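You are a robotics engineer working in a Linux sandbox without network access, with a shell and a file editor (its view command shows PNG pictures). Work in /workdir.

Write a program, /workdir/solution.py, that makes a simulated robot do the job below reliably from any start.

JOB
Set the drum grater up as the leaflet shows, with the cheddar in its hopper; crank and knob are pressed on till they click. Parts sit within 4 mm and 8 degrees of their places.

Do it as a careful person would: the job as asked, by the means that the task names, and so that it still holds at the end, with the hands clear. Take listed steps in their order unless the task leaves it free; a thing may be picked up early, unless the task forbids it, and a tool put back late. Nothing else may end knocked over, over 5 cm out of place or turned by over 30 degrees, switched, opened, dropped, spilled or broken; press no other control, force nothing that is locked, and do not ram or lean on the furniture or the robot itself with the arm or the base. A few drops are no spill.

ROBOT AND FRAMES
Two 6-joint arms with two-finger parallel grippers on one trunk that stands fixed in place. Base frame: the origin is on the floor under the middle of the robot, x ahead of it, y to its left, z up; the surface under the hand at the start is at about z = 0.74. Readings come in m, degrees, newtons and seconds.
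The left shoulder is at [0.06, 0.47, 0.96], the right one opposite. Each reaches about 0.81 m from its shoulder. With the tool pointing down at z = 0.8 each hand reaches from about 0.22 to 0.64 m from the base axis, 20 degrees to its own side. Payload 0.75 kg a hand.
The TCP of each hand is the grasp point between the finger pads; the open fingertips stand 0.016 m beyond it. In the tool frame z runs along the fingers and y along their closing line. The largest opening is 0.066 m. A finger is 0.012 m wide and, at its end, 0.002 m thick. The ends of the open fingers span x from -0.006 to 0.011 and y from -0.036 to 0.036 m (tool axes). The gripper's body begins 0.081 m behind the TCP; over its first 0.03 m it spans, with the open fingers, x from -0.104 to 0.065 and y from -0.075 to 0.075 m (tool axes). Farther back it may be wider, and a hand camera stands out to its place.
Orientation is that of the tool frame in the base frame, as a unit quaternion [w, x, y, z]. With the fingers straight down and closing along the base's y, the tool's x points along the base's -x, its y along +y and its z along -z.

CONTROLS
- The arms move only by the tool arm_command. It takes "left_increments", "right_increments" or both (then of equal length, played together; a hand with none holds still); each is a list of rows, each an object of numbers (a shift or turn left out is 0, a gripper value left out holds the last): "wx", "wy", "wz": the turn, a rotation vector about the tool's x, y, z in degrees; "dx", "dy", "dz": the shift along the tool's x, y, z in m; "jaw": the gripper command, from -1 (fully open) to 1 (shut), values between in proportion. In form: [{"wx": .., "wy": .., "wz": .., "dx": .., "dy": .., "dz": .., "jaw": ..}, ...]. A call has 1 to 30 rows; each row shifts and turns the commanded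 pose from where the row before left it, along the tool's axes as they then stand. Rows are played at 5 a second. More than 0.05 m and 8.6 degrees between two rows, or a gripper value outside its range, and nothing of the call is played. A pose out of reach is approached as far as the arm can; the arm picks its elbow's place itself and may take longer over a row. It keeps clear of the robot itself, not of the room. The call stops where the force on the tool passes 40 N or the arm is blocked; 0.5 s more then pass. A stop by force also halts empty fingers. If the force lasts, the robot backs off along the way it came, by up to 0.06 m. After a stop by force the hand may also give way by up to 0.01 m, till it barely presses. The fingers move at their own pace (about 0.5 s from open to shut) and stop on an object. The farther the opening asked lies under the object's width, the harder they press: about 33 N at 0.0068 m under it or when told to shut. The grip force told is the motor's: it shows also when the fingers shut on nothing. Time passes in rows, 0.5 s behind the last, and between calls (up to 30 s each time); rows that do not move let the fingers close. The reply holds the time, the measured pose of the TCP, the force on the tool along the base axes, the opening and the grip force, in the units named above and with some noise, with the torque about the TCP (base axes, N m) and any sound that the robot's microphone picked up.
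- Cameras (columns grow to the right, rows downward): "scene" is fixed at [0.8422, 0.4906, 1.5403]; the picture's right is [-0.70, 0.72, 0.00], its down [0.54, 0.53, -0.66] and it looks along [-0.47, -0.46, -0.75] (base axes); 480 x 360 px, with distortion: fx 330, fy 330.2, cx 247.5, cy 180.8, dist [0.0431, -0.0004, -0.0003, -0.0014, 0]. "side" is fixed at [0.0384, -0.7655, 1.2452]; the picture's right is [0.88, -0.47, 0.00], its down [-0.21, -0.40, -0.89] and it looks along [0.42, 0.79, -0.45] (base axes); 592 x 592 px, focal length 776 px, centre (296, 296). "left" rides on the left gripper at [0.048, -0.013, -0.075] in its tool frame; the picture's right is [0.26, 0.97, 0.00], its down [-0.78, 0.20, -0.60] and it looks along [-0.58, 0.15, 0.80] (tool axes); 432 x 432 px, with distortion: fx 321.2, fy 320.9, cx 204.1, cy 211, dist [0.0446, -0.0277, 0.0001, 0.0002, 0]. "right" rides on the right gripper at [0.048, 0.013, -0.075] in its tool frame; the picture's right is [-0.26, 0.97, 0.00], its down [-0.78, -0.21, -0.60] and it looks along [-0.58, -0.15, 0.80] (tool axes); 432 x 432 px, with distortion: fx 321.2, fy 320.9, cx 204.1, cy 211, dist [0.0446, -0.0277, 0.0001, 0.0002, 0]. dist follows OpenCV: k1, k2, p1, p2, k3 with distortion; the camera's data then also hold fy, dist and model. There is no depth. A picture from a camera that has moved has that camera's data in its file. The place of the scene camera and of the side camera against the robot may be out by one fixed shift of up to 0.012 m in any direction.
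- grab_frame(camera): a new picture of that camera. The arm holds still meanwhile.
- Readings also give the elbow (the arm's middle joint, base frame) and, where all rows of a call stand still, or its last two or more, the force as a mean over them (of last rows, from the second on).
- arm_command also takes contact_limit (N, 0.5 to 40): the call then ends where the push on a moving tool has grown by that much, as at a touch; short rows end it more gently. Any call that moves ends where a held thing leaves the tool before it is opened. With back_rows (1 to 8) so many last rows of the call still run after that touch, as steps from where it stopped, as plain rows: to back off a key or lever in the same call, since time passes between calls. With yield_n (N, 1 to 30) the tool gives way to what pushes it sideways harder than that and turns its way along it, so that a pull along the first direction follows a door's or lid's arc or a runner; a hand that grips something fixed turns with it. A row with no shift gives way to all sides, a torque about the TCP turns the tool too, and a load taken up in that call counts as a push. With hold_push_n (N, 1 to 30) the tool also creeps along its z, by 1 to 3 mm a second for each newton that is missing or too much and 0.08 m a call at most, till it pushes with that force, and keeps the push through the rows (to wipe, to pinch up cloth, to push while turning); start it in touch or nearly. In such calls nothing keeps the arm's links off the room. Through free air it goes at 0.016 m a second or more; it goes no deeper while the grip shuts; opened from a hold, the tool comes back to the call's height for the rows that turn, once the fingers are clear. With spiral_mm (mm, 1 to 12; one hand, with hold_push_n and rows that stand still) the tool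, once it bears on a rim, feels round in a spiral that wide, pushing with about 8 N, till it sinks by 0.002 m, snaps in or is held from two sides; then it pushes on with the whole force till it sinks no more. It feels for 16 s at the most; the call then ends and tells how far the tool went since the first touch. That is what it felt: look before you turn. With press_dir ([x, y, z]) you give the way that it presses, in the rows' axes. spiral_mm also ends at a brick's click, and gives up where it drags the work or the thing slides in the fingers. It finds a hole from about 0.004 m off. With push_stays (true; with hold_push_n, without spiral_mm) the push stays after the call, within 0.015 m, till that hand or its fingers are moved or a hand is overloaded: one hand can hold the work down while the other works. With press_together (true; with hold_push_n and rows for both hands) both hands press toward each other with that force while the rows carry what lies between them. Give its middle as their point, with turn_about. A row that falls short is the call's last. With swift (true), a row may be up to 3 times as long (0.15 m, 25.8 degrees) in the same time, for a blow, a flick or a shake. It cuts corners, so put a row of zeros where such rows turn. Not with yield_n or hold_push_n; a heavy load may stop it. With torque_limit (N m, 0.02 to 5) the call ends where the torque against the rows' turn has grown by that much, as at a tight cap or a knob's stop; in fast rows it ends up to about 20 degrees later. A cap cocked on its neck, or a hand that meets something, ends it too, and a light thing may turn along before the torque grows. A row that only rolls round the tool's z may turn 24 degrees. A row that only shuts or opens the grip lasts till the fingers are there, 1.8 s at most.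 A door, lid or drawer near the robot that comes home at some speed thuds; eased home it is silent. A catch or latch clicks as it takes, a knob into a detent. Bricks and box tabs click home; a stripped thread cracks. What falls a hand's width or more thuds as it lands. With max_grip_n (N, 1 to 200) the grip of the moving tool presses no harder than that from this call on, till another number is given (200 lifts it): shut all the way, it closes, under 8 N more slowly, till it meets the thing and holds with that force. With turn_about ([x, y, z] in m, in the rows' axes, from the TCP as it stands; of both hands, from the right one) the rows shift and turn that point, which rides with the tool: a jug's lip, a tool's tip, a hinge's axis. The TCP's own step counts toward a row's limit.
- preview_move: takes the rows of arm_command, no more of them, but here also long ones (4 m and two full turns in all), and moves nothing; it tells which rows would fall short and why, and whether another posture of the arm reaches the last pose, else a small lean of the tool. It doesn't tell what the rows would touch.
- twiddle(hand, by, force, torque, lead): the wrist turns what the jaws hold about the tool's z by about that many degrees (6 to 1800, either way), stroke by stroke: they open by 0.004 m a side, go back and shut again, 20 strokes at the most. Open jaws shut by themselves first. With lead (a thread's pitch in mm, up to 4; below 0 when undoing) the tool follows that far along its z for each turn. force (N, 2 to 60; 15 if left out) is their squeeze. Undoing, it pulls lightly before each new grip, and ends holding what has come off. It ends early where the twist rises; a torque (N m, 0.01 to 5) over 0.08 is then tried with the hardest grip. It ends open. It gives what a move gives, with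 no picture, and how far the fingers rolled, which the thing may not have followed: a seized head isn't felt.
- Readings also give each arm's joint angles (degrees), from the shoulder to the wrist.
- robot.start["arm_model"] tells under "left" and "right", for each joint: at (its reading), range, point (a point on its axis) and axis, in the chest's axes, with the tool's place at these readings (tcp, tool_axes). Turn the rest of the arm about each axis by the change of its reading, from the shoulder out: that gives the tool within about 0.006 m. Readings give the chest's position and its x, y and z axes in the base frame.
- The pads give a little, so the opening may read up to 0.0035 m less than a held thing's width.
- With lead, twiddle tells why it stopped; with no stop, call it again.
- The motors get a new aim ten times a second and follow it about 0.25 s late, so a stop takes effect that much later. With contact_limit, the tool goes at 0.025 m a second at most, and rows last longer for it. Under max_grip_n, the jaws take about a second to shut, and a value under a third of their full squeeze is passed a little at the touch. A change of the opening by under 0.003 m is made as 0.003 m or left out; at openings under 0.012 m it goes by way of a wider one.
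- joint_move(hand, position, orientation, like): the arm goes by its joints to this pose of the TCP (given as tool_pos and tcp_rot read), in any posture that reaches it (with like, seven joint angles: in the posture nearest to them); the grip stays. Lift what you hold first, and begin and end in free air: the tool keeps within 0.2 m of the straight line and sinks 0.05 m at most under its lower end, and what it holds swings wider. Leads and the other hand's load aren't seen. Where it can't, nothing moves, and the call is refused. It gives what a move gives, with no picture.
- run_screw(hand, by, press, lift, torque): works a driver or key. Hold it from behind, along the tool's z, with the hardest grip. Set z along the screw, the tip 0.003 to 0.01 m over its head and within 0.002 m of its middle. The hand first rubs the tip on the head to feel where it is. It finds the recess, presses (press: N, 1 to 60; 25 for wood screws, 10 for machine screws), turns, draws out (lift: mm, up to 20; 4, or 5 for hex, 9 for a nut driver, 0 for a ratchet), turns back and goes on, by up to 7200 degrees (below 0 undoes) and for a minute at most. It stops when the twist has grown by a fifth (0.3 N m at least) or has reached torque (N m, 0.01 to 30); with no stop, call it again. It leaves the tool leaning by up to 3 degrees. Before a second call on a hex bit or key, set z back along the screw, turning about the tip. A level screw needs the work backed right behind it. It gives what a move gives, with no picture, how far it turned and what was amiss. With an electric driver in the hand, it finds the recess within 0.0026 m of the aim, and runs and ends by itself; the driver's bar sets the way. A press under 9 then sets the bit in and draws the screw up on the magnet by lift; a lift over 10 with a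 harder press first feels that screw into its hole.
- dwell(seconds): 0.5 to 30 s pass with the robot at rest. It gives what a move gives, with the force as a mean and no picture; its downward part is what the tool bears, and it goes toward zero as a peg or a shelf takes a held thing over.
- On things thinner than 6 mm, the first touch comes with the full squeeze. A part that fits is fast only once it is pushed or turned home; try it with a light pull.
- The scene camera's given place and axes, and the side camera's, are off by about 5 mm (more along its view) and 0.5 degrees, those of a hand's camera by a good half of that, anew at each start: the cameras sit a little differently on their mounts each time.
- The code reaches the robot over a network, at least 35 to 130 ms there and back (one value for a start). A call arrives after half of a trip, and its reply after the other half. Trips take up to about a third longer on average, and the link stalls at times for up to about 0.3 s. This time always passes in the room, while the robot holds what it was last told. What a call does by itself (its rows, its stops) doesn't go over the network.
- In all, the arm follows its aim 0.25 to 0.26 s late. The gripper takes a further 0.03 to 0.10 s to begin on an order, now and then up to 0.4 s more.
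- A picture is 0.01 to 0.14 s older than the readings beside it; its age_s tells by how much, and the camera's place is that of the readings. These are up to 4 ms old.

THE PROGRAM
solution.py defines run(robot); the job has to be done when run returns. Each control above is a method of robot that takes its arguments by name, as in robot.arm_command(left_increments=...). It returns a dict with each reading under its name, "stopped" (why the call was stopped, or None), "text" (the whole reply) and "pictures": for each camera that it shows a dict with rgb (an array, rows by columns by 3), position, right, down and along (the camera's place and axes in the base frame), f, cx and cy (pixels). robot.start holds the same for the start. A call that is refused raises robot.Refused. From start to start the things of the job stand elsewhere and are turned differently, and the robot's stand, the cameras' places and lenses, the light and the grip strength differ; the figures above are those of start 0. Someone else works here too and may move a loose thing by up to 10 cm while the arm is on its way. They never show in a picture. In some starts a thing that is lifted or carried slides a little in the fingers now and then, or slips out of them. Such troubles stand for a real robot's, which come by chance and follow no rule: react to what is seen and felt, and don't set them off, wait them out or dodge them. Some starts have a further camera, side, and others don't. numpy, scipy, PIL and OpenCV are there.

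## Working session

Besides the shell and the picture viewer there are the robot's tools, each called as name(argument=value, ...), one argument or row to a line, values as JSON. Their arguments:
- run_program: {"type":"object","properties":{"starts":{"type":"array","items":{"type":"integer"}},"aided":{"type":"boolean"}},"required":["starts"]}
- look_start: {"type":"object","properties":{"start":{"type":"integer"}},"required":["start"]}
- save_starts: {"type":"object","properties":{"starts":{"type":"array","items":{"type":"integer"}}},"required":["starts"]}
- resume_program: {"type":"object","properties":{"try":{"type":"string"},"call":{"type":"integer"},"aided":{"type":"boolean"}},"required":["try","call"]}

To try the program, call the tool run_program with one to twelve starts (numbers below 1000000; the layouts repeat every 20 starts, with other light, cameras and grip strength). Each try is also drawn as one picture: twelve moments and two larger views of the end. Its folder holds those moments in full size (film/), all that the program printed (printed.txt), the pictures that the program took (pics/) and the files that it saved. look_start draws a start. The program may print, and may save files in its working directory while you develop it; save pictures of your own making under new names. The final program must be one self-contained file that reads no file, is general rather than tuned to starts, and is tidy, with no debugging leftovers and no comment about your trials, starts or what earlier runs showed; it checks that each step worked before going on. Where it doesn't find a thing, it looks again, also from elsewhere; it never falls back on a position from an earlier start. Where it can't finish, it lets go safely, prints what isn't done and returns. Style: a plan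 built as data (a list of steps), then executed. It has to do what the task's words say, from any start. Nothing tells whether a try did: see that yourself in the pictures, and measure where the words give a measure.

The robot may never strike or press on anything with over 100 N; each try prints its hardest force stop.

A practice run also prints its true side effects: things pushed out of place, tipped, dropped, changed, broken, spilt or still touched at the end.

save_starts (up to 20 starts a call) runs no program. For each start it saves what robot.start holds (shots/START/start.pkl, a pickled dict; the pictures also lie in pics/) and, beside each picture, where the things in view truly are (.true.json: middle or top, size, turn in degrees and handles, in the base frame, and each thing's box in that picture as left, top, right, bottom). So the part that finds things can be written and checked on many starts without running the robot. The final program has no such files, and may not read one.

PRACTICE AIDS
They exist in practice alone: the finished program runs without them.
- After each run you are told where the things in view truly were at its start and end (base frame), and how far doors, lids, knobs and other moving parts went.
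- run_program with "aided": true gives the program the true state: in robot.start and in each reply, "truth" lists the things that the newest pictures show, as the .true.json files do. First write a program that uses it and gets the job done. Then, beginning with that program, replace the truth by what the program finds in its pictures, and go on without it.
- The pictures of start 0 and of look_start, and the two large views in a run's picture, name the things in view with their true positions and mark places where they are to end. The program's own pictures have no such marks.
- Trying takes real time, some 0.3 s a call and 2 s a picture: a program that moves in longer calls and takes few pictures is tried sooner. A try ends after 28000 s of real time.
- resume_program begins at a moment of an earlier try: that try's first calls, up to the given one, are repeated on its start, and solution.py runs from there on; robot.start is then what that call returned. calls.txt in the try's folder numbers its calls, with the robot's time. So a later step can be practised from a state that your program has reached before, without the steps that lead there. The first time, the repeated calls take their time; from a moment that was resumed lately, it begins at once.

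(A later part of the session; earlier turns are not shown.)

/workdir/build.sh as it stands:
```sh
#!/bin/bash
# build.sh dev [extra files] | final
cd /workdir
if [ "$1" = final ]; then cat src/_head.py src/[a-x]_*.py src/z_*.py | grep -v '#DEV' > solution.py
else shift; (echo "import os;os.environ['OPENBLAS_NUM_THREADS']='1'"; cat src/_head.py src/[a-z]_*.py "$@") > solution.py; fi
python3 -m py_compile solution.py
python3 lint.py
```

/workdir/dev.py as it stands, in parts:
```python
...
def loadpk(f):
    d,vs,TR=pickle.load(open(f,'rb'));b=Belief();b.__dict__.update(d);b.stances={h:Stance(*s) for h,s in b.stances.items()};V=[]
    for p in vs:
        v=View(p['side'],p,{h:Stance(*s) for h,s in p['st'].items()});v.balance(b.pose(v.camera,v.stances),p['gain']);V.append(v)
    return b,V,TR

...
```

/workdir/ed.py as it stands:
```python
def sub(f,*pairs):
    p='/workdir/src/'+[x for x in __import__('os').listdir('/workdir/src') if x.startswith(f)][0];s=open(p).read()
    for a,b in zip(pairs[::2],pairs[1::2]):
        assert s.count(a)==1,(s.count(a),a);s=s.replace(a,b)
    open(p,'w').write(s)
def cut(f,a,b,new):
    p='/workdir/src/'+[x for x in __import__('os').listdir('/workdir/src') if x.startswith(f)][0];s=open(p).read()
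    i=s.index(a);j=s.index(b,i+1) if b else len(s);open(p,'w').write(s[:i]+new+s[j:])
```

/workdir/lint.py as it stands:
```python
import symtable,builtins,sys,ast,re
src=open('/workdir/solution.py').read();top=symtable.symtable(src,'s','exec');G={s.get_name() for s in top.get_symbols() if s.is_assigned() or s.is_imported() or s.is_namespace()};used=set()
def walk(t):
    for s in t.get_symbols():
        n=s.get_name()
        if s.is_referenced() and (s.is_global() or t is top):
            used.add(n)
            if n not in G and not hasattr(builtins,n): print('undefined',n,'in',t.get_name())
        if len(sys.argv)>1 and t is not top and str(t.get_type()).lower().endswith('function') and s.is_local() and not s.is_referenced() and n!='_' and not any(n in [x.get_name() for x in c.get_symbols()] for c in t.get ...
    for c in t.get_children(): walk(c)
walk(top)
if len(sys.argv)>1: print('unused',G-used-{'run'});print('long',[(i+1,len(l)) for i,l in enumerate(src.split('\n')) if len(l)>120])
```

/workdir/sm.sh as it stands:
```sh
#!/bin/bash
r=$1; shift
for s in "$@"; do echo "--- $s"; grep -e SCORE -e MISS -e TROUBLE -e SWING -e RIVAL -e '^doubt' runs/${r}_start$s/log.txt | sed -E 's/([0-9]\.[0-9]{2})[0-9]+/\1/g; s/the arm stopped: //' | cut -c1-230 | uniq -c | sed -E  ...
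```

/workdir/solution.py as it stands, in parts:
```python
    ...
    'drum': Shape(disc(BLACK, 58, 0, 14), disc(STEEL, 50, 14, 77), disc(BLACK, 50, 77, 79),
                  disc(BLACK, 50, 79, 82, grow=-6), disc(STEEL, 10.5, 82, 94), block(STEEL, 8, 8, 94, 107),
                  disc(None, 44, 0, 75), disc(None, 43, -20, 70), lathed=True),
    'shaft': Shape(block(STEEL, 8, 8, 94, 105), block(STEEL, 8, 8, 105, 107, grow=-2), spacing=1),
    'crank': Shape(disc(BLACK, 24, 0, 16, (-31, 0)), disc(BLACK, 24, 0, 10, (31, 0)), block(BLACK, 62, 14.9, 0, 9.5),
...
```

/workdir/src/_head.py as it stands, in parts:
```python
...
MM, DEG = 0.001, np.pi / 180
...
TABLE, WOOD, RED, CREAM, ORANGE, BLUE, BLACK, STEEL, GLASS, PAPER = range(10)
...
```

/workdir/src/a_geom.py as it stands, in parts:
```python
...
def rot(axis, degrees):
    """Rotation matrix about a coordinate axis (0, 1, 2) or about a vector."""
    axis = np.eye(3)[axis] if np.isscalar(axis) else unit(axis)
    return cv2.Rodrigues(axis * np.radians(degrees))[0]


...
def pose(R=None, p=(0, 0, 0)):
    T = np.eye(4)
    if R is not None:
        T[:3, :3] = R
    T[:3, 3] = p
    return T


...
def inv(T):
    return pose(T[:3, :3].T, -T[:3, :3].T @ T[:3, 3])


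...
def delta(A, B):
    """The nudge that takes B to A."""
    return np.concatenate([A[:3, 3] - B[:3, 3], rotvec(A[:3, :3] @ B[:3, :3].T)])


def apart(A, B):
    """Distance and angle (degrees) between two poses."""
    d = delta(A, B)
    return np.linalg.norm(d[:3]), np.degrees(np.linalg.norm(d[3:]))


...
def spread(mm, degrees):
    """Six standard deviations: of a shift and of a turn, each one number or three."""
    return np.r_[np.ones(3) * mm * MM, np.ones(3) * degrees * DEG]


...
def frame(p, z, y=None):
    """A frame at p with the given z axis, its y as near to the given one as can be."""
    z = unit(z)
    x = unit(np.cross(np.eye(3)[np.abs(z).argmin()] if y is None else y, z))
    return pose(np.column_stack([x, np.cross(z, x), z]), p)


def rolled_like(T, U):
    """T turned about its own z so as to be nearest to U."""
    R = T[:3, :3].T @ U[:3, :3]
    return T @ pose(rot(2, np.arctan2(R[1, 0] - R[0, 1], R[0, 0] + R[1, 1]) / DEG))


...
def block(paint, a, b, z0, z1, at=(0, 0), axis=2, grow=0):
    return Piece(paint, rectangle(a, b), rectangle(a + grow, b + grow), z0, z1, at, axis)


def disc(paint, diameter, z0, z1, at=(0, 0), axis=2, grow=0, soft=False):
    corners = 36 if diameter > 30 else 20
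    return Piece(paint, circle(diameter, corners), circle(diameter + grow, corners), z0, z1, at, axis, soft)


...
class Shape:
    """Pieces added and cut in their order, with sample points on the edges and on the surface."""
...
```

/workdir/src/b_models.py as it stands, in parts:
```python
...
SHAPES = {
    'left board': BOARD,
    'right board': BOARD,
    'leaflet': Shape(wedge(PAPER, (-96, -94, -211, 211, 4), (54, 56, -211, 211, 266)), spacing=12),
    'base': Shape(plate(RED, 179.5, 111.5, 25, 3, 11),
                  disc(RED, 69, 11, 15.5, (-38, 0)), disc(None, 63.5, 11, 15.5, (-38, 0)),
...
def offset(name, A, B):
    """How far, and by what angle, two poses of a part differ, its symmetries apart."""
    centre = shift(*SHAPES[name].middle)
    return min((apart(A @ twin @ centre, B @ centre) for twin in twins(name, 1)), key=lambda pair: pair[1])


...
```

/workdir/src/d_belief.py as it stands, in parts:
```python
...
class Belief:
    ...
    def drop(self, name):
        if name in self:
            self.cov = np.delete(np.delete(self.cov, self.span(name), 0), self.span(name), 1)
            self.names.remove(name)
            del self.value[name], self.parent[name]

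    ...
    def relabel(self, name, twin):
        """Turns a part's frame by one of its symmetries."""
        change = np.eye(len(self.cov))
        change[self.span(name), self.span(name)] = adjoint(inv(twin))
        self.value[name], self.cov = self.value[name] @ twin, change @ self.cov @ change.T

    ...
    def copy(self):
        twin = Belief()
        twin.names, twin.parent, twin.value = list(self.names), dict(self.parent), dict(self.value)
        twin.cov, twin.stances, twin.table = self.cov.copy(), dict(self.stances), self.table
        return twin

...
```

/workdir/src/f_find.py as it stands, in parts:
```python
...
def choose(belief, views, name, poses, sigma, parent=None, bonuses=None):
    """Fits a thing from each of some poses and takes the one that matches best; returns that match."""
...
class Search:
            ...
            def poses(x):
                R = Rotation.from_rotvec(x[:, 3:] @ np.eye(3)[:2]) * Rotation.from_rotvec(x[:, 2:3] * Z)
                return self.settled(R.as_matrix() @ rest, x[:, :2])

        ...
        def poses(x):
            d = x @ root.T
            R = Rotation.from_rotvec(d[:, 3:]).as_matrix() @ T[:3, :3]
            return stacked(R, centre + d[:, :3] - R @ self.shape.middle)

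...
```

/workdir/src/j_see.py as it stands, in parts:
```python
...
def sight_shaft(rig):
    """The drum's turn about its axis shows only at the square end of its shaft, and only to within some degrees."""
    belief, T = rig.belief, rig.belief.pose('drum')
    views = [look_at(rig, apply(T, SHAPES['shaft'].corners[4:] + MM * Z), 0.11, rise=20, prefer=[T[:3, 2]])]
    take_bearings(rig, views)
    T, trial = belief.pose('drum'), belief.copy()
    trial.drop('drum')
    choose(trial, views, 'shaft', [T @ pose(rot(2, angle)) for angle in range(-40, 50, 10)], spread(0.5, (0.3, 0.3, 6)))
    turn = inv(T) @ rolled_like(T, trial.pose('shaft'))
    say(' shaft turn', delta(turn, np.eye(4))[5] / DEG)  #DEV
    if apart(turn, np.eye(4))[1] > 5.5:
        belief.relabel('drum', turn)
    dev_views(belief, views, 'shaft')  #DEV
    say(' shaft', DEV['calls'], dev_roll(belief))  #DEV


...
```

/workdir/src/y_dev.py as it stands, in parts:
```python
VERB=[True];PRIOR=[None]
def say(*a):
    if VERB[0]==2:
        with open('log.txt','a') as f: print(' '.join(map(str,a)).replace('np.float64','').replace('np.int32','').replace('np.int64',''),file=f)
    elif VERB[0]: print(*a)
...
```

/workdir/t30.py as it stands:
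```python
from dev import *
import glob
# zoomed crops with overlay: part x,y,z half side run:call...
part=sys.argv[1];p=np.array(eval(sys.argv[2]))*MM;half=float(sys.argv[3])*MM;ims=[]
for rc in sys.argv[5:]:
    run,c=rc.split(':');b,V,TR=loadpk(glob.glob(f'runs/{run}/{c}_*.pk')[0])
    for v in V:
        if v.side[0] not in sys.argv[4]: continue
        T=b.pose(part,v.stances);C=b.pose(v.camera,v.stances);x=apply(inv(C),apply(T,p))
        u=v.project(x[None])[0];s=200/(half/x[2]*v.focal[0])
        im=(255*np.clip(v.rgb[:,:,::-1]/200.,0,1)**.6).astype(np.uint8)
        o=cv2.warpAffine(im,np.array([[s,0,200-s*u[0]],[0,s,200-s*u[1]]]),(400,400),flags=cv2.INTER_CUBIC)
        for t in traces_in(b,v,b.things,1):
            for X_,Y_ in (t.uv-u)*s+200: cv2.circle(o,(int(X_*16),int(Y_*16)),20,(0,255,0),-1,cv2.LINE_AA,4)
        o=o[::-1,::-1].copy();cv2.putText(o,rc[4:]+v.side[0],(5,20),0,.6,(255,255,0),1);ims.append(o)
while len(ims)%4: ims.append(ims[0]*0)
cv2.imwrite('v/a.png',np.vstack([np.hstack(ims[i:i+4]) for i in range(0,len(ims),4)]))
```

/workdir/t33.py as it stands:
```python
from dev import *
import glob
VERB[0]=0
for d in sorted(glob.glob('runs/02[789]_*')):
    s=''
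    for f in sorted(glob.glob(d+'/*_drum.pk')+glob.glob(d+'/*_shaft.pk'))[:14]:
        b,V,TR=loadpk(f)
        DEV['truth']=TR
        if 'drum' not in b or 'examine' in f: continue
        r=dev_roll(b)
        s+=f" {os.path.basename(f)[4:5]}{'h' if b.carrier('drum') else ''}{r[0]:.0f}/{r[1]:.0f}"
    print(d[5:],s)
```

run_program(
  starts=[4,9,19,0,1,3],
  aided=true,
)

```text
start 4: the program ran to its end; ended at 965 s after 474 calls; force stops 0; side effects: none; picture: runs/030_start4/film.png
truly, at the start (base frame, m): grater base middle [0.415, 0.054, 0.757], turned 89.0 degrees; grater post middle [0.437, -0.096, 0.791], turned -36.0 degrees; grater barrel middle [0.299, 0.28, 0.798], turned -101.0 degrees; grating drum middle [0.297, 0.434, 0.779], turned 83.0 degrees; grater hopper middle [0.454, -0.237, 0.778], turned 18.0 degrees; cheddar block middle [0.355, -0.218, 0.773], turned 173.0 degrees; grater pusher middle [0.323, -0.302, 0.782], turned 36.0 degrees; small blue bowl middle [0.446, 0.338, 0.775], turned 127.0 degrees; grater crank middle [0.296, -0.126, 0.764], turned 0.0 degrees; grater knob middle [0.282, -0.208, 0.764], turned 0.0 degrees; prep board middle [0.348, -0.217, 0.746], turned -90.0 degrees; grater leaflet middle [0.622, 0.001, 0.873], turned -85.0 degrees; prep board middle [0.349, 0.379, 0.75], turned -97.0 degrees
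truly, at the end (base frame, m): grater base middle [0.378, 0.032, 0.757], turned -83.0 degrees; grater post middle [0.383, -0.007, 0.791], turned 7.0 degrees; grater barrel middle [0.384, -0.011, 0.86], turned -83.0 degrees; grating drum middle [0.384, -0.012, 0.863], turned 144.0 degrees; grater hopper middle [0.384, -0.007, 0.922], turned -173.0 degrees; cheddar block middle [0.384, -0.005, 0.909], turned 6.0 degrees; grater pusher middle [0.385, -0.006, 0.96], turned -83.0 degrees; small blue bowl middle [0.374, 0.069, 0.775], turned -127.0 degrees; grater crank middle [0.39, -0.067, 0.832], turned 32.0 degrees; grater knob middle [0.391, -0.078, 0.801], turned 6.0 degrees; prep board middle [0.349, 0.379, 0.75], turned -97.0 degrees; prep board middle [0.348, -0.217, 0.746], turned -90.0 degrees
Trouble: the arm stopped: stopped in row 3 (left hand): the held thing left the tool; the commanded pose is now the measured one
Trouble: the base is no longer where it was
The grater is set up.

start 9: the program ran to its end; ended at 918 s after 445 calls; force stops 0; side effects: none; picture: runs/030_start9/film.png
truly, at the start (base frame, m): grater base middle [0.462, -0.04, 0.757], turned -92.0 degrees; grater post middle [0.432, -0.202, 0.791], turned -82.0 degrees; grater barrel middle [0.483, 0.23, 0.798], turned 82.0 degrees; grating drum middle [0.356, 0.272, 0.779], turned 89.0 degrees; grater hopper middle [0.495, -0.325, 0.778], turned -19.0 degrees; cheddar block middle [0.395, -0.352, 0.773], turned -22.0 degrees; grater pusher middle [0.454, -0.403, 0.782], turned -92.0 degrees; small blue bowl middle [0.358, 0.14, 0.775], turned 74.0 degrees; grater crank middle [0.341, -0.217, 0.764], turned -2.0 degrees; grater knob middle [0.325,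 -0.298, 0.764], turned -2.0 degrees; prep board middle [0.391, -0.309, 0.746], turned -92.0 degrees; prep board middle [0.414, 0.224, 0.75], turned -91.0 degrees; grater leaflet middle [0.666, -0.033, 0.873], turned -86.0 degrees
truly, at the end (base frame, m): grater base middle [0.394, -0.025, 0.757], turned -91.0 degrees; grater post middle [0.393, -0.065, 0.791], turned -2.0 degrees; grater barrel middle [0.393, -0.068, 0.86], turned -93.0 degrees; grating drum middle [0.393, -0.068, 0.863], turned 7.0 degrees; grater hopper middle [0.394, -0.064, 0.922], turned -93.0 degrees; cheddar block middle [0.392, -0.065, 0.909], turned -93.0 degrees; grater pusher middle [0.394, -0.064, 0.96], turned 177.0 degrees; small blue bowl middle [0.396, 0.013, 0.775], turned 69.0 degrees; grater crank middle [0.391, -0.123, 0.832], turned 5.0 degrees; grater knob middle [0.39, -0.135, 0.801], turned 177.0 degrees; prep board middle [0.391, -0.309, 0.746], turned -92.0 degrees; prep board middle [0.414, 0.224, 0.75], turned -91.0 degrees
The grater is set up.

start 19: the program ran to its end; ended at 1015 s after 483 calls; force stops 0; side effects: none; picture: runs/030_start19/film.png
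truly, at the start (base frame, m): grater base middle [0.431, 0.091, 0.757], turned -93.0 degrees; grater post middle [0.451, -0.093, 0.791], turned 50.0 degrees; grater barrel middle [0.331, 0.278, 0.798], turned 35.0 degrees; grating drum middle [0.308, 0.429, 0.779], turned 82.0 degrees; grater hopper middle [0.583, -0.19, 0.763], turned 89.0 degrees; cheddar block middle [0.315, -0.271, 0.773], turned -70.0 degrees; grater pusher middle [0.431, -0.242, 0.782], turned -75.0 degrees; small blue bowl middle [0.455, 0.411, 0.775], turned -120.0 degrees; grater crank middle [0.339, -0.086, 0.764], turned 3.0 degrees; grater knob middle [0.33, -0.168, 0.764], turned 3.0 degrees; prep board middle [0.396, -0.173, 0.746], turned -87.0 degrees; prep board middle [0.359, 0.374, 0.75], turned -98.0 degrees; grater leaflet middle [0.674, 0.054, 0.873], turned -89.0 degrees
truly, at the end (base frame, m): grater base middle [0.387, 0.078, 0.757], turned -92.0 degrees; grater post middle [0.386, 0.038, 0.791], turned 88.0 degrees; grater barrel middle [0.386, 0.034, 0.86], turned -92.0 degrees; grating drum middle [0.386, 0.034, 0.863], turned 166.0 degrees; grater hopper middle [0.386, 0.038, 0.922], turned 178.0 degrees; cheddar block middle [0.385, 0.039, 0.909], turned 177.0 degrees; grater pusher middle [0.385, 0.039, 0.96], turned 88.0 degrees; small blue bowl middle [0.388, 0.115, 0.775], turned 21.0 degrees; grater crank middle [0.384, -0.021, 0.832], turned 168.0 degrees; grater knob middle [0.383, -0.033, 0.801], turned -2.0 degrees; prep board middle [0.359, 0.374, 0.75], turned -98.0 degrees
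Trouble: the grater is no longer as it was
The grater is set up.

start 0: the program ran to its end; ended at 929 s after 443 calls; force stops 0; side effects: none; picture: runs/030_start0/film.png
truly, at the start (base frame, m): grater base middle [0.431, 0.005, 0.757], turned 2.0 degrees; grater post middle [0.423, -0.15, 0.791], turned -3.0 degrees; grater barrel middle [0.423, 0.248, 0.798], turned 9.0 degrees; grating drum middle [0.339, 0.355, 0.779], turned 83.0 degrees; grater hopper middle [0.469, -0.297, 0.778], turned -128.0 degrees; cheddar block middle [0.344, -0.359, 0.773], turned -72.0 degrees; grater pusher middle [0.402, -0.36, 0.782], turned -72.0 degrees; small blue bowl middle [0.507, 0.361, 0.775], turned 145.0 degrees; grater crank middle [0.333, -0.182, 0.764], turned 6.0 degrees; grater knob middle [0.329, -0.264, 0.764], turned 6.0 degrees; prep board middle [0.396, -0.265, 0.746], turned -84.0 degrees; prep board middle [0.391, 0.3, 0.75], turned -97.0 degrees; grater leaflet middle [0.667, 0.063, 0.873], turned -85.0 degrees
truly, at the end (base frame, m): grater base middle [0.375, 0.035, 0.757], turned -82.0 degrees; grater post middle [0.381, -0.004, 0.791], turned -173.0 degrees; grater barrel middle [0.382, -0.008, 0.86], turned -83.0 degrees; grating drum middle [0.382, -0.007, 0.863], turned -173.0 degrees; grater hopper middle [0.382, -0.003, 0.922], turned 97.0 degrees; cheddar block middle [0.38, -0.003, 0.909], turned 97.0 degrees; grater pusher middle [0.382, -0.003, 0.96], turned -172.0 degrees; small blue bowl middle [0.371, 0.072, 0.775], turned 105.0 degrees; grater crank middle [0.389, -0.063, 0.832], turned 170.0 degrees; grater knob middle [0.39, -0.074, 0.801], turned 7.0 degrees; prep board middle [0.391, 0.3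, 0.75], turned -97.0 degrees; prep board middle [0.396, -0.265, 0.746], turned -84.0 degrees
The grater is set up.

start 1: the program ran to its end; ended at 963 s after 468 calls; force stops 0; side effects: none; picture: runs/030_start1/film.png
truly, at the start (base frame, m): grater base middle [0.488, 0.068, 0.757], turned -25.0 degrees; grater post middle [0.596, -0.075, 0.76], turned -12.0 degrees; grater barrel middle [0.394, 0.267, 0.798], turned 104.0 degrees; grating drum middle [0.411, 0.404, 0.779], turned 74.0 degrees; grater hopper middle [0.556, -0.202, 0.778], turned 104.0 degrees; cheddar block middle [0.393, -0.275, 0.773], turned -96.0 degrees; grater pusher middle [0.452, -0.268, 0.782], turned -98.0 degrees; small blue bowl middle [0.545, 0.315, 0.775], turned -143.0 degrees; grater crank middle [0.392, -0.125, 0.764], turned 3.0 degrees; grater knob middle [0.383, -0.207, 0.764], turned 3.0 degrees; prep board middle [0.45, -0.212, 0.746], turned -87.0 degrees; prep board middle [0.453, 0.342, 0.75], turned -106.0 degrees; grater leaflet middle [0.725, 0.055, 0.873], turned -90.0 degrees
truly, at the end (base frame, m): grater base middle [0.386, 0.03, 0.757], turned -89.0 degrees; grater post middle [0.387, -0.009, 0.791], turned 91.0 degrees; grater barrel middle [0.387, -0.013, 0.86], turned -89.0 degrees; grating drum middle [0.387, -0.012, 0.863], turned 177.0 degrees; grater hopper middle [0.388, -0.009, 0.922], turned -179.0 degrees; cheddar block middle [0.387, -0.009, 0.909], turned -180.0 degrees; grater pusher middle [0.387, -0.008, 0.96], turned -179.0 degrees; small blue bowl middle [0.386, 0.068, 0.775], turned -179.0 degrees; grater crank middle [0.387, -0.068, 0.832], turned 177.0 degrees; grater knob middle [0.387, -0.079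, 0.801], turned 1.0 degrees; prep board middle [0.453, 0.342, 0.75], turned -106.0 degrees
The grater is set up.

start 3: the program ran to its end; ended at 934 s after 453 calls; force stops 0; side effects: none; picture: runs/030_start3/film.png
truly, at the start (base frame, m): grater base middle [0.533, -0.054, 0.757], turned -91.0 degrees; grater post middle [0.423, -0.448, 0.791], turned 127.0 degrees; grater barrel middle [0.421, 0.112, 0.798], turned -48.0 degrees; grating drum middle [0.411, 0.248, 0.779], turned 90.0 degrees; grater hopper middle [0.554, -0.422, 0.778], turned -117.0 degrees; cheddar block middle [0.363, -0.374, 0.773], turned 132.0 degrees; grater pusher middle [0.462, -0.348, 0.782], turned -72.0 degrees; small blue bowl middle [0.539, 0.24, 0.775], turned 175.0 degrees; grater crank middle [0.42, -0.226, 0.764], turned -5.0 degrees; grater knob middle [0.401, -0.306, 0.764], turned -5.0 degrees; prep board middle [0.466, -0.32, 0.746], turned -95.0 degrees; prep board middle [0.469, 0.2, 0.75], turned -90.0 degrees; grater leaflet middle [0.718, -0.015, 0.873], turned -87.0 degrees
truly, at the end (base frame, m): grater base middle [0.396, -0.051, 0.757], turned -95.0 degrees; grater post middle [0.393, -0.091, 0.791], turned 85.0 degrees; grater barrel middle [0.392, -0.095, 0.86], turned -95.0 degrees; grating drum middle [0.392, -0.095, 0.863], turned 168.0 degrees; grater hopper middle [0.393, -0.092, 0.922], turned 85.0 degrees; cheddar block middle [0.394, -0.094, 0.909], turned 86.0 degrees; grater pusher middle [0.393, -0.091, 0.96], turned 85.0 degrees; small blue bowl middle [0.4, -0.014, 0.775], turned 140.0 degrees; grater crank middle [0.388, -0.15, 0.832], turned 170.0 degrees; grater knob middle [0.386, -0.162, 0.801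], turned -5.0 degrees; prep board middle [0.466, -0.32, 0.746], turned -95.0 degrees
The grater is set up.
```

```bash
cd /workdir; cp -r src old/src_030; ./sm.sh 030 4 9 19 0 1 3; grep -h -e "shaft turn" -e REVERSED runs/030*/log.txt | cut -c1-20 | tr '\n' ' '; cat src/l_base.py; grep -n -B12 -A3 "TROUBLE" runs/030_start4/log.txt | grep -v -e steer | cut -c1-220 | head -60
```

```text
--- 4
TROUBLE 60 stopped in row 3 (left hand): the held thing left the tool; the commanded pose is now the measured one ;TROUBLE 63 the base is no longer where it was ;doubt base;SWING 1.98 ((1.6), 1);SWING -0.01 ((0.1), 0);SCORE base -83.0 bowl 1,1,0 | post -1,0,0 y0 | barrel -1,1,0 y0 | drum -0,1,-1 | crank 0,-0,-1 | knob -1,-1,-1 | hopper -1,1,0 y0 | cheddar -3,1,0 y-1 t2 | pusher -1,2,-0 y0 t2 roll ((0.4), 0) {'knob', 'crank'};
--- 9
SWING 6.43 ((6.2), 7);SWING -0.04 ((0.4), 1);doubt pusher;SCORE base -91.0 bowl -0,1,0 | post 0,-0,0 y-1 | barrel -1,-0,0 y-2 | drum -1,-0,-1 | crank -1,-1,-1 | knob -1,-2,-1 | hopper -1,1,0 y-2 | cheddar 0,-1,0 y-2 | pusher -1,1,-0 y-2 roll ((0.4), 1) {'crank', 'knob'};
--- 19
TROUBLE 60 the grater is no longer as it was ;doubt base;MISS bowl 1;SWING -0.69 ((-0.4), 1);SCORE base -92.0 bowl 1,-0,0 | post 0,0,0 y0 | barrel 0,1,0 y0 | drum -0,1,-1 | crank -0,0,-1 | knob -0,-0,-1 | hopper 0,0,0 y0 | cheddar -1,-1,0 y-1 t2 | pusher -1,-1,-0 y0 t2 roll ((-0.2), 1) {'crank', 'knob'};
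--- 0
SWING 7.02 ((5.9), 8);SWING -0.26 ((-0.4), 1);SCORE base -82.0 bowl 1,1,0 | post -1,1,0 y-1 | barrel -0,1,0 y-1 | drum -2,1,-1 | crank -0,0,-1 | knob -1,-0,-1 | hopper -1,2,0 y-1 | cheddar -2,-0,0 y-1 | pusher -1,2,-0 y0 roll ((-0.0), 1) {'knob', 'crank'};
--- 1
SWING 7.11 ((6.7), 7);SWING -1.49 ((-1.1), 1);SCORE base -89.0 bowl 0,1,-0 | post -1,0,-0 y0 | barrel -1,0,-0 y0 | drum -2,0,-1 | crank -1,-1,-1 | knob -2,-1,-1 | hopper -1,1,-0 y0 | cheddar -1,0,-0 y-1 t3 | pusher -2,0,-0 y0 t3 roll ((-1.1), 1) {'knob', 'crank'};
--- 3
MISS drum 1;SWING 4.02 ((3.6), 4);SWING -1.31 ((-0.9), 1);SCORE base -95.0 bowl 1,1,0 | post 0,0,0 y0 | barrel 0,-0,0 y0 | drum -0,-0,-1 | crank -0,1,-1 | knob -0,-0,-1 | hopper 1,1,0 y0 | cheddar 3,2,0 y1 t2 | pusher 0,0,-0 y0 t2 roll ((-0.4), 1) {'crank', 'knob'};
 shaft turn -6.46369 REVERSED  shaft turn -0.00731  shaft turn 11.54779  shaft turn 12.59378  shaft turn 19.22566  shaft turn -0.16663 # ---------------------------------------------------------------- the base

def plan_stroke(belief, goal):
    """The hand, the grasp and the base's poses for the stroke that takes the base farthest toward a goal."""
    T = belief.pose('base')
    way = delta(goal, T) * (1, 1, 0, 0, 0, 1)
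    count = int(max(np.linalg.norm(way[:3]) / 0.015, abs(way[5]) / (8 * DEG))) + 1
    poses = np.array([nudged(T, way * k / count) for k in range(count + 1)])
    options = []
    for side, grasp in product(SIDES, grasps('base')):
        tools = poses @ grasp.tool
        q = belief.joints_for(side, tools)
        costs = np.maximum(strain(q), strain(belief.joints_for(side, tools @ shift(0, 0, -BACK_OFF))))
        costs[1:][np.abs(np.diff(q, axis=0)).max(1) > 0.5] = np.inf
        costs = np.maximum.accumulate(costs) + 2 * tools[0, 2, 2] - 0.4 * np.arange(count + 1)
        options += [(costs[k], k, side, grasp) for k in range(1, count + 1) if costs[k] < np.inf and tools[0, 2, 2] < -0.5]
    rooms = {side: Room(belief, side, ('base', OTHER[side])) for side in SIDES}
    for _, k, side, grasp in sorted(options, key=lambda option: option[0]):
        if all(rooms[side].margin(U @ grasp.tool @ shift(0, 0, -back), opening(grasp.width)) > 6 * MM
               for U in poses[:k + 1] for back in (0, BACK_OFF)):
            say('stroke', side, k, count, (T @ grasp.tool)[:3, 2], way / spread(1, 1))  #DEV
            return side, grasp, poses[:k + 1]
    raise Trouble('the base is out of reach')


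def drag(rig, side, poses):
    """Pulls the gripped base through some poses; the arm is soft, so it is kept taut and led on from where it has got to."""
    belief, arm = rig.belief, rig.arms[side]
    belief.hang('base', side)
    record = [np.inf] * 3
    for _ in range(2 * len(poses) + 8):
        here = belief.pose('base')
        left = delta(poses[-1], here) * (1, 1, 0, 0, 0, 1)
        steps = max(np.linalg.norm(left[:3]) / 0.012, abs(left[5]) / (6 * DEG))
        taut = arm.told - arm.q - lead(side, arm.q, 0)
        wrench = np.linalg.solve(jacobian(side, arm.q, here[:3, 3]).T, STIFFNESS * taut)
        say('   drag', left / spread(1, 1), delta(poses[-1], here)[2:5] / spread(1, 1)[2:5], np.degrees(taut), wrench, arm.force)  #DEV
        if steps < 0.7:
            break
        if steps > record[-3] - 0.1:
            arm.forget(1)
            raise Trouble('the arm is held up')
        record.append(steps)
        q = rig.line(side, tool_for(belief, 'base', nudged(here, left / max(steps, 1))))[-1]
        rig.send({side: np.linspace(arm.told, q + lead(side, q, 0) + 0.85 * taut, 4)[1:]})


def base_placed(rig, name):
    distance, angle = apart(workplace(rig.belief), rig.belief.pose(name))
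    return distance < 0.018 and angle < 8 or seated(rig.belief, 'post')


def in_the_way(belief):
    """The loose parts that the base would meet on its way to the workplace."""
    T = belief.pose('base')
    poses = [nudged(T, delta(workplace(belief), T) * share) for share in np.linspace(0, 1, 20)]
    clouds = {name: apply(belief.pose(name), SHAPES[name].edge) for name in RESTS if belief.parent.get(name, '') is None}
    return [name for name, cloud in clouds.items() if min(beyond_slab('base', U, cloud).min() for U in poses) < 4 * MM]


def place_base(rig, name):
    belief = rig.belief
    for other in [*filter(None, map(belief.load, SIDES)), *in_the_way(belief)]:
        put_aside(rig, other)
    for _ in range(6):
        if base_placed(rig, name):
            return
        side, grasp, poses = plan_stroke(belief, workplace(belief))
        seize(rig, side, name, grasp)
        try:
            drag(rig, side, poses)
        finally:
            T = belief.pose(name)
            belief.add(name, on_table(*T[:2, 3], np.arctan2(T[1, 0], T[0, 0])), spread((4, 4, 0.1), (0.02, 0.02, 4)))
            rig.relax(side)
            back_off(rig, side, OPEN)
            find_slab(rig, name)


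48-   drag [-31.69 -19.28  -0.     0.    -0.   -90.52] [-9.59  1.24 -0.54] [ 0.93  0.4   0.05  0.14 -0.36 -3.55] [ 4.72 -5.43 -4.63  0.08  2.13 -3.3 ] [ 3.3 -0.5  4.2]
49-   drag [-30.98 -18.96  -0.     0.    -0.   -85.71] [-10.38   1.17  -0.48] [ 0.93  0.37  0.16  0.35 -0.61 -4.13] [ 0.65  1.28 -5.45 -2.27  1.35 -3.98] [-5.7 14.7  3.5]
50-   drag [-30.95 -16.47  -0.     0.    -0.   -78.9 ] [-10.75   1.82  -0.45] [ 0.85  0.43 -0.    0.29  0.25 -2.71] [  9.51 -13.05  -2.09   2.93   4.04  -2.34] [ 8.4 -5.9  1.9]
51-   drag [-30.33 -15.69  -0.     0.    -0.   -74.94] [-11.16   1.93  -0.81] [ 1.01  0.37  0.07  0.24  0.09 -4.08] [ 6.62 -7.41 -2.1   1.16  3.53 -3.7 ] [ 8.6 -6.3  2.6]
52-   drag [-29.37 -15.23  -0.     0.    -0.   -69.59] [-11.58   1.93  -0.73] [ 0.97  0.35  0.07  0.48  0.05 -4.11] [ 6.63 -6.69 -2.2   0.61  3.83 -3.82] [ 5.  -1.8  4. ]
53-   drag [-27.59 -14.76  -0.     0.    -0.   -63.73] [-12.92   1.68  -0.75] [ 0.9   0.29  0.35  0.5  -0.42 -3.56] [-6.06  8.52 -4.69 -3.83 -0.   -3.55] [-8.5 15.7  1.6]
54-   drag [-30.02 -16.12  -0.     0.    -0.   -59.19] [-13.04   1.92  -0.56] [ 1.27  0.33  0.17  0.85 -0.05 -4.16] [ 1.25 -2.43 -2.78 -1.12  2.98 -4.08] [-1.2  5.7  1.6]
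55-   drag [-29.53 -15.5   -0.     0.    -0.   -54.1 ] [-14.34   2.09  -0.8 ] [ 1.42  0.37  0.24  0.62 -0.07 -4.07] [-1.27 -1.26 -3.65 -1.22  1.92 -3.98] [ 17.3 -12.6   4.4]
56-  !! 55 stopped in row 3 (left hand): the held thing left the tool; the commanded pose is now the measured one stopped in row 3 (left hand): the held thing left the tool; the commanded pose is now the measured one
57-  bearings right board:0.83/17 post:0.88/40 hopper:0.61/56 left:0.96/36
58-  track base 0.25/149 rival 0.73 [0.16 0.63] [-0.27  1.4  -0.01  0.   -0.   -1.34] [12.49 29.43]
59- slab base[ 0.4 -1.9  0.7] tilt 0.1/0
60:TROUBLE 60 the arm stopped: stopped in row 3 (left hand): the held thing left the tool; the commanded pose is now the measured one 
61-== state base call 61 t 132.7 cpu 50 wall 237
62-stroke left 9 9 [ 0.33 -0.11 -0.94] [-26.96   0.33   0.     0.    -0.   -71.83]
63-  bearings left:0.95/37
64-  track base 0.13/100 rival 0.17 [-0.16 -0.07] [ 0.17 -0.04  0.    0.    0.   -0.05] [2.22 2.54]
65- observe 63 ['left'] lost ['base'] base[ 12.4 -58.9   0.7] tilt 0.1/0
66:TROUBLE 63 the base is no longer where it was 
67-== state base call 64 t 137.6 cpu 50 wall 241
68-doubt base
69-  bearings right board:0.93/10 post:0.80/27 left:0.94/36
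```

View /workdir/runs/030_start4/film.png

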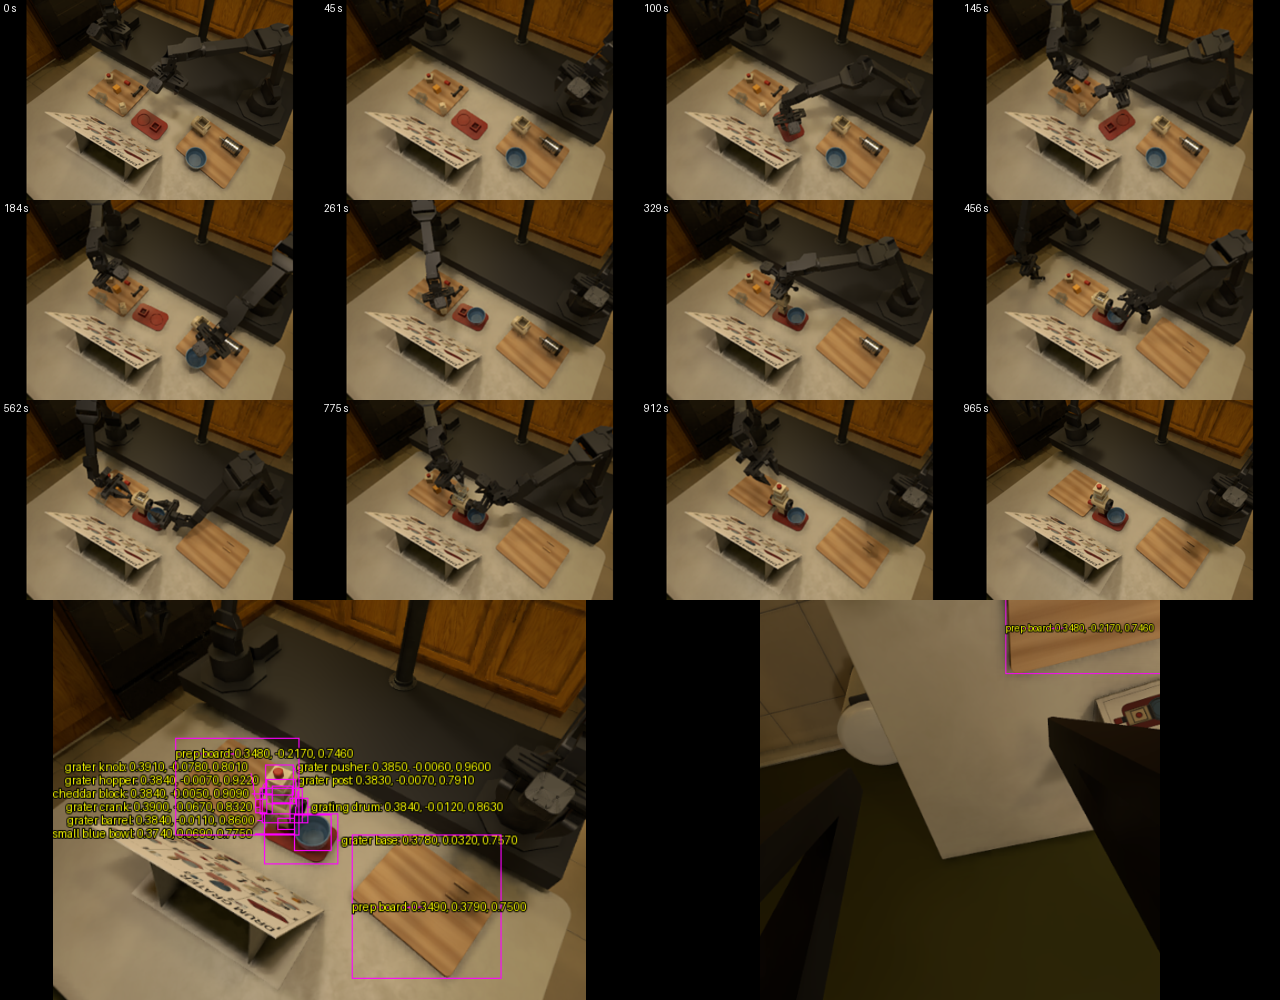

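```bash
cd /workdir && sed -i 's/02\[789\]/030/' t33.py && python3 t33.py; cat > e.py <<'EOF'
from ed import *
sub('l_', '''    count = int(max(np.linalg.norm(way[:3]) / 0.015''', '''    way[5] += np.clip(way[5] / 2, -BASE_LAG, BASE_LAG)
    count = int(max(np.linalg.norm(way[:3]) / 0.015''',
'''def plan_stroke(belief, goal):''', '''BASE_LAG = 3.5 * DEG


def plan_stroke(belief, goal):''',
'''        if steps < 0.7:
            break''', '''        crept = abs(here[2, 3] - poses[0][2, 3])
        if steps < 0.7 or crept > 8 * MM:
            break''')
sub('j_', '''    turn = inv(T) @ rolled_like(T, trial.pose('shaft'))
    say(' shaft turn', delta(turn, np.eye(4))[5] / DEG)  #DEV
    if apart(turn, np.eye(4))[1] > 5.5:
        belief.relabel('drum', turn)
''', '''    seen, square = rolled_like(T, trial.pose('shaft')), frame(T[:3, 3], T[:3, 2], Z)
    say(' shaft turn', offset('drum', seen, square)[1])  #DEV
    belief.relabel('drum', inv(T) @ (square if offset('drum', seen, square)[1] < 5.5 else seen))
''')
EOF
python3 e.py; sed -n 87,93p src/a_geom.py; grep -n -A12 "^doubt pusher" runs/030_start9/log.txt | cut -c1-200 | head -5;  grep -n -B8 "^doubt pusher" runs/030_start9/log.txt | cut -c1-220
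```

```text
030_start0  s-6/0 o-6/0 oh-7/1 oh0/6 oh-0/7 oh0/6 o-0/8
030_start1  s0/0 o0/0 oh-0/0 oh0/0 oh0/0 oh0/1 o-0/3
030_start19  s-1/0 o-1/0 oh-1/1 oh0/2 oh-0/0 oh0/0 o0/0
030_start3  s2/0 o2/0 oh2/1 oh-0/0 oh-0/0 oh-0/1 oh-0/2 o-0/3
030_start4  s3/0 o3/0 oh3/0 oh-0/4 oh0/3 oh0/3 o0/1
030_start9  s0/0 o0/0 oh-1/0 oh0/0 oh0/0 oh0/0 o-0/3
def frame(p, z, y=None):
    """A frame at p with the given z axis, its y as near to the given one as can be."""
    z = unit(z)
    x = unit(np.cross(np.eye(3)[np.abs(z).argmin()] if y is None else y, z))
    return pose(np.column_stack([x, np.cross(z, x), z]), p)


428:doubt pusher
429-  bearings left board:0.97/5 right board:0.93/92 base:0.76/32 bowl:0.78/5 post:0.89/9 barrel:0.76/41 drum:0.65/1 crank:0.77/24 knob:0.77/25 hopper:0.77/11 cheddar:0.67/3 right:0.94/106
430-  found pusher [0.7  0.69 0.67 0.66]
431-  choose pusher [0.78 0.35 0.78 0.32 0.78 0.38 0.79 0.38]
432-  bearings left board:0.77/6 right board:0.95/56 base:0.79/39 bowl:0.76/6 post:0.93/8 barrel:0.76/37 drum:0.43/1 crank:0.82/36 knob:0.86/38 hopper:0.64/37 cheddar:0.83/8 right:0.87/71
420-   short cheddar 0.06 [ 0.78  0.55 -7.83] [0.9 1.3 4.8]
421-   advance cheddar 0.002 [-0.64 -0.22 -4.23 -0.03  0.12  0.09] [14.4 16.9  2.6]
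422-   short cheddar 0.038 [-0.64 -0.22 -4.23] [14.4 16.9  2.6]
423-  bearings right board:0.96/40 base:0.82/16 bowl:0.82/2 barrel:0.69/138 drum:0.84/10 crank:0.84/4 knob:0.65/4 hopper:0.60/229 left:0.79/36 right:0.88/37
424-  track cheddar 0.85/50 rival 0.85 [0.56 0.56] [-0.76 -0.66  0.24 -0.98 -1.48  0.24] [0.09 0.14]
425- observe 391 ['left', 'right'] lost [] hopper[-0.4  0.2  0.9] tilt 0.7/0 cheddar[-0.7 -0.3  1.1] tilt 1.7/1
426-FIT cheddar 1.3 1.8
427-== state pusher call 391 t 794.8 cpu 147 wall 1037
428:doubt pusher
```

```bash
cd /workdir && python3 t30.py drum 0,0,104 12 rl $(ls runs/030*/*shaft.pk runs/029*/*shaft.pk | sed -E 's#runs/([^/]*)/([0-9]*)_.*#\1:\2#')
```

```text
(no output)
```

View /workdir/v/a.png

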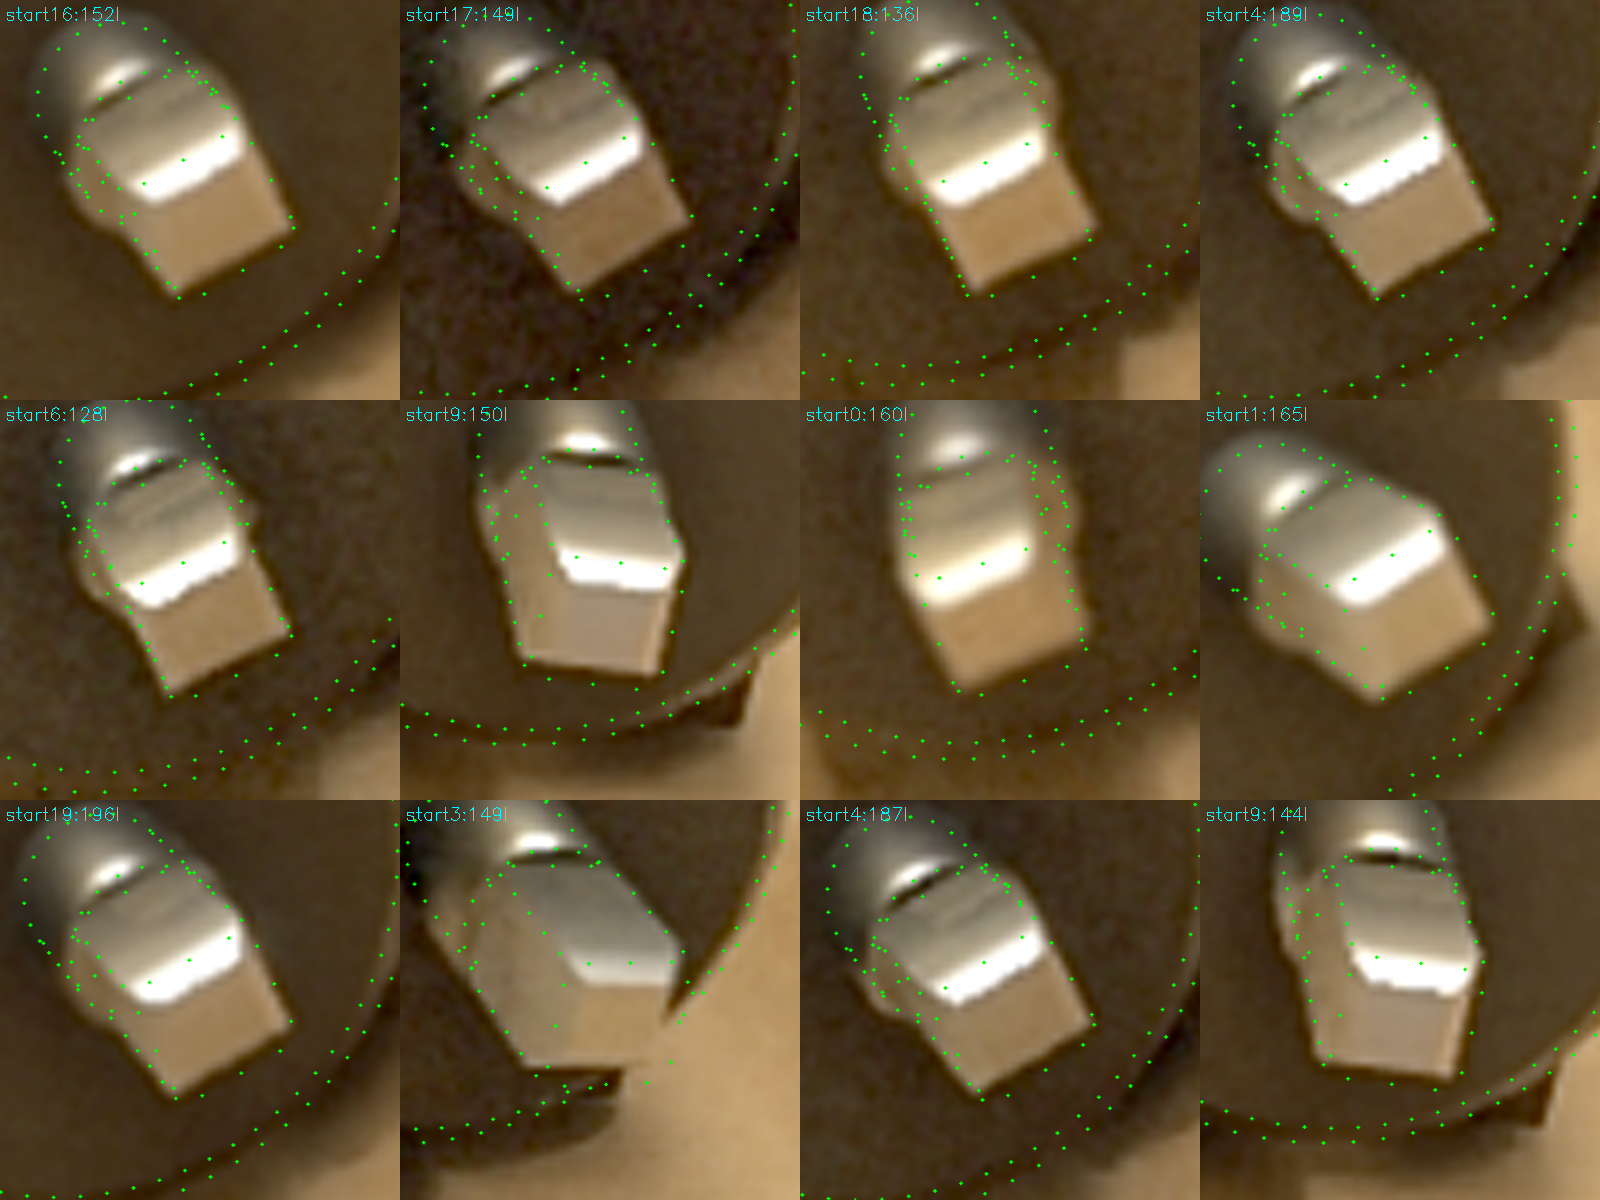

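```bash
cd /workdir && cat > t35.py <<'EOF'
from dev import *
import glob
VERB[0]=0
D=[loadpk(f) for f in sorted(glob.glob('runs/02[789]*/*shaft.pk')+glob.glob('runs/030*/*shaft.pk'))]
def mk(sq=8,cl=2,cd=1,tip=107,rd=12,r1=94,r0=90):
    return Shape(disc(STEEL,rd,r0,r1),block(STEEL, sq, sq, r1, tip-cl), block(STEEL, sq, sq, tip-cl, tip, grow=-2*cd), spacing=1)
def sc(full=False,**k):
    SHAPES['shaft']=mk(**k);E=[];M=[]
    for b,V,TR in D:
        t=b.copy();T=t.pose('drum');t.drop('drum');Q=frame(T[:3,3],T[:3,2],Z)
        M.append(choose(t,V,'shaft',[Q@pose(rot(2,a)) for a in (range(-45,45,10) if full else (-5,5))],spread(.5,(.3,.3,6))))
        E.append(delta(inv(Q)@t.pose('shaft'),np.eye(4))[5]/DEG)
    if full: print(np.round(E,1))
    return int(np.mean(M)*1000),round(float(np.sqrt(np.mean(np.square(E)))),2)
base={}
for key,vals in dict(rd=(11.4,12,12.6),cl=(1.5,2,2.5,3),cd=(.6,.8,1,1.3),tip=(106.5,107,108,109),sq=(7.6,7.8,8,8.2),r1=(93,94,95),r0=(84,90,93)).items():
    r={v:sc(**{**base,key:v}) for v in vals};base[key]=max(r,key=r.get);print(key,r,flush=True)
print(sc(True,**base),base)
EOF
time python3 t35.py
```

```text
rd {11.4: (710, 1.31), 12: (687, 1.57), 12.6: (645, 1.31)}
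cl {1.5: (696, 1.28), 2: (710, 1.31), 2.5: (698, 1.86), 3: (698, 1.75)}
cd {0.6: (653, 2.2), 0.8: (677, 1.93), 1: (710, 1.31), 1.3: (725, 1.61)}
tip {106.5: (736, 1.35), 107: (725, 1.61), 108: (685, 1.52), 109: (674, 1.57)}
sq {7.6: (709, 1.9), 7.8: (730, 1.54), 8: (736, 1.35), 8.2: (732, 1.31)}
r1 {93: (729, 1.47), 94: (736, 1.35), 95: (712, 1.49)}
r0 {84: (655, 1.39), 90: (736, 1.35), 93: (726, 1.54)}
[ 2.   2.9  0.1  0.5  1.1  4.1  0.5  0.2 -4.2  0.7 -1.8  3.5  0.8  0.6  0.3  1.4 -0.  -2.   3.9 -0.6  0.7  3.2  0.7  0.7  0.4]
(738, 2.0) {'rd': 11.4, 'cl': 2, 'cd': 1.3, 'tip': 106.5, 'sq': 8, 'r1': 94, 'r0': 90}
real	0m27.196s
user	0m27.006s
sys	0m0.168s
```

```bash
cd /workdir && cat > e.py <<'EOF'
from ed import *
sub('b_', '''    'shaft': Shape(block(STEEL, 8, 8, 94, 105), block(STEEL, 8, 8, 105, 107, grow=-2), spacing=1),''',
'''    'shaft': Shape(disc(STEEL, 11.4, 90, 94), block(STEEL, 8, 8, 94, 104.6),
                   block(STEEL, 8, 8, 104.6, 106.6, grow=-2.5), spacing=1),''',
'disc(STEEL, 10.5, 82, 94)', 'disc(STEEL, 11.4, 82, 94)')
sub('j_', '< 5.5 else seen', '< 7 else seen')
EOF
python3 e.py; ./build.sh final; python3 lint.py 1 | cut -c1-170; cat src/_head.py; wc solution.py
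```

```text
unused local .0 in genexpr
unused local .0 in genexpr
unused local .0 in genexpr
unused local tool in fingers
unused local gap in fingers
unused local .0 in genexpr
unused local .0 in genexpr
unused local .0 in genexpr
unused local tones in balance
unused local without in solids
unused local .0 in genexpr
unused local width in refine
unused local .0 in genexpr
unused local .0 in genexpr
unused local share in find_slabs
unused local patch in find_slabs
unused local colour in misses
unused local points in misses
unused local .0 in genexpr
unused local .0 in genexpr
unused local .0 in genexpr
unused local side in paced
unused local speed in paced
unused local pace in paced
unused local first in send
unused local goal in line
unused local play in line
unused local gap in __init__
unused local .0 in genexpr
unused local .0 in genexpr
unused local .0 in genexpr
unused local .0 in genexpr
unused local across in tools_round
unused local hand in grasps
unused local .0 in genexpr
unused local shunned in plan_move
unused local lowest in plan_move
unused local side in plan_move
unused local .0 in genexpr
unused local .0 in genexpr
unused local without in take_bearings
unused local .0 in genexpr
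unused local flips in track
unused local sigma in observe
unused local found in examine
unused local .0 in genexpr
unused local .0 in genexpr
unused local wrench in drag
unused local T in in_the_way
unused local poses in in_the_way
unused local .0 in genexpr
unused local places in press_together
unused local width in press_knob
unused local to_knob in true_crank
unused local .0 in genexpr
unused set()
long [(967, 122), (1219, 123), (1307, 125), (1357, 132), (1547, 121), (1585, 121), (1619, 127), (2077, 123), (2087, 125), (2117, 121), (2237, 121)]
"""Sets the drum grater up as its leaflet shows.

The hand cameras find the parts by matching solid models to their pictures. One filter holds the
parts' poses together with the errors of the arms and cameras, so every look also calibrates the
robot. PLAN, at the end of the file, lists the steps; each is checked before the next begins.
"""
import heapq
import re
from collections import namedtuple
from functools import cached_property, lru_cache
from itertools import dropwhile, islice, product

import cv2
import numpy as np
from scipy.optimize import least_squares
from scipy.sparse.csgraph import dijkstra
from scipy.spatial import cKDTree
from scipy.spatial.transform import Rotation

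MM, DEG = 0.001, np.pi / 180
X, Y, Z = np.eye(3)
TABLE, WOOD, RED, CREAM, ORANGE, BLUE, BLACK, STEEL, GLASS, PAPER = range(10)


class Trouble(Exception):
    """An attempt at a step did not work out."""

  2524  15632 125171 solution.py
```

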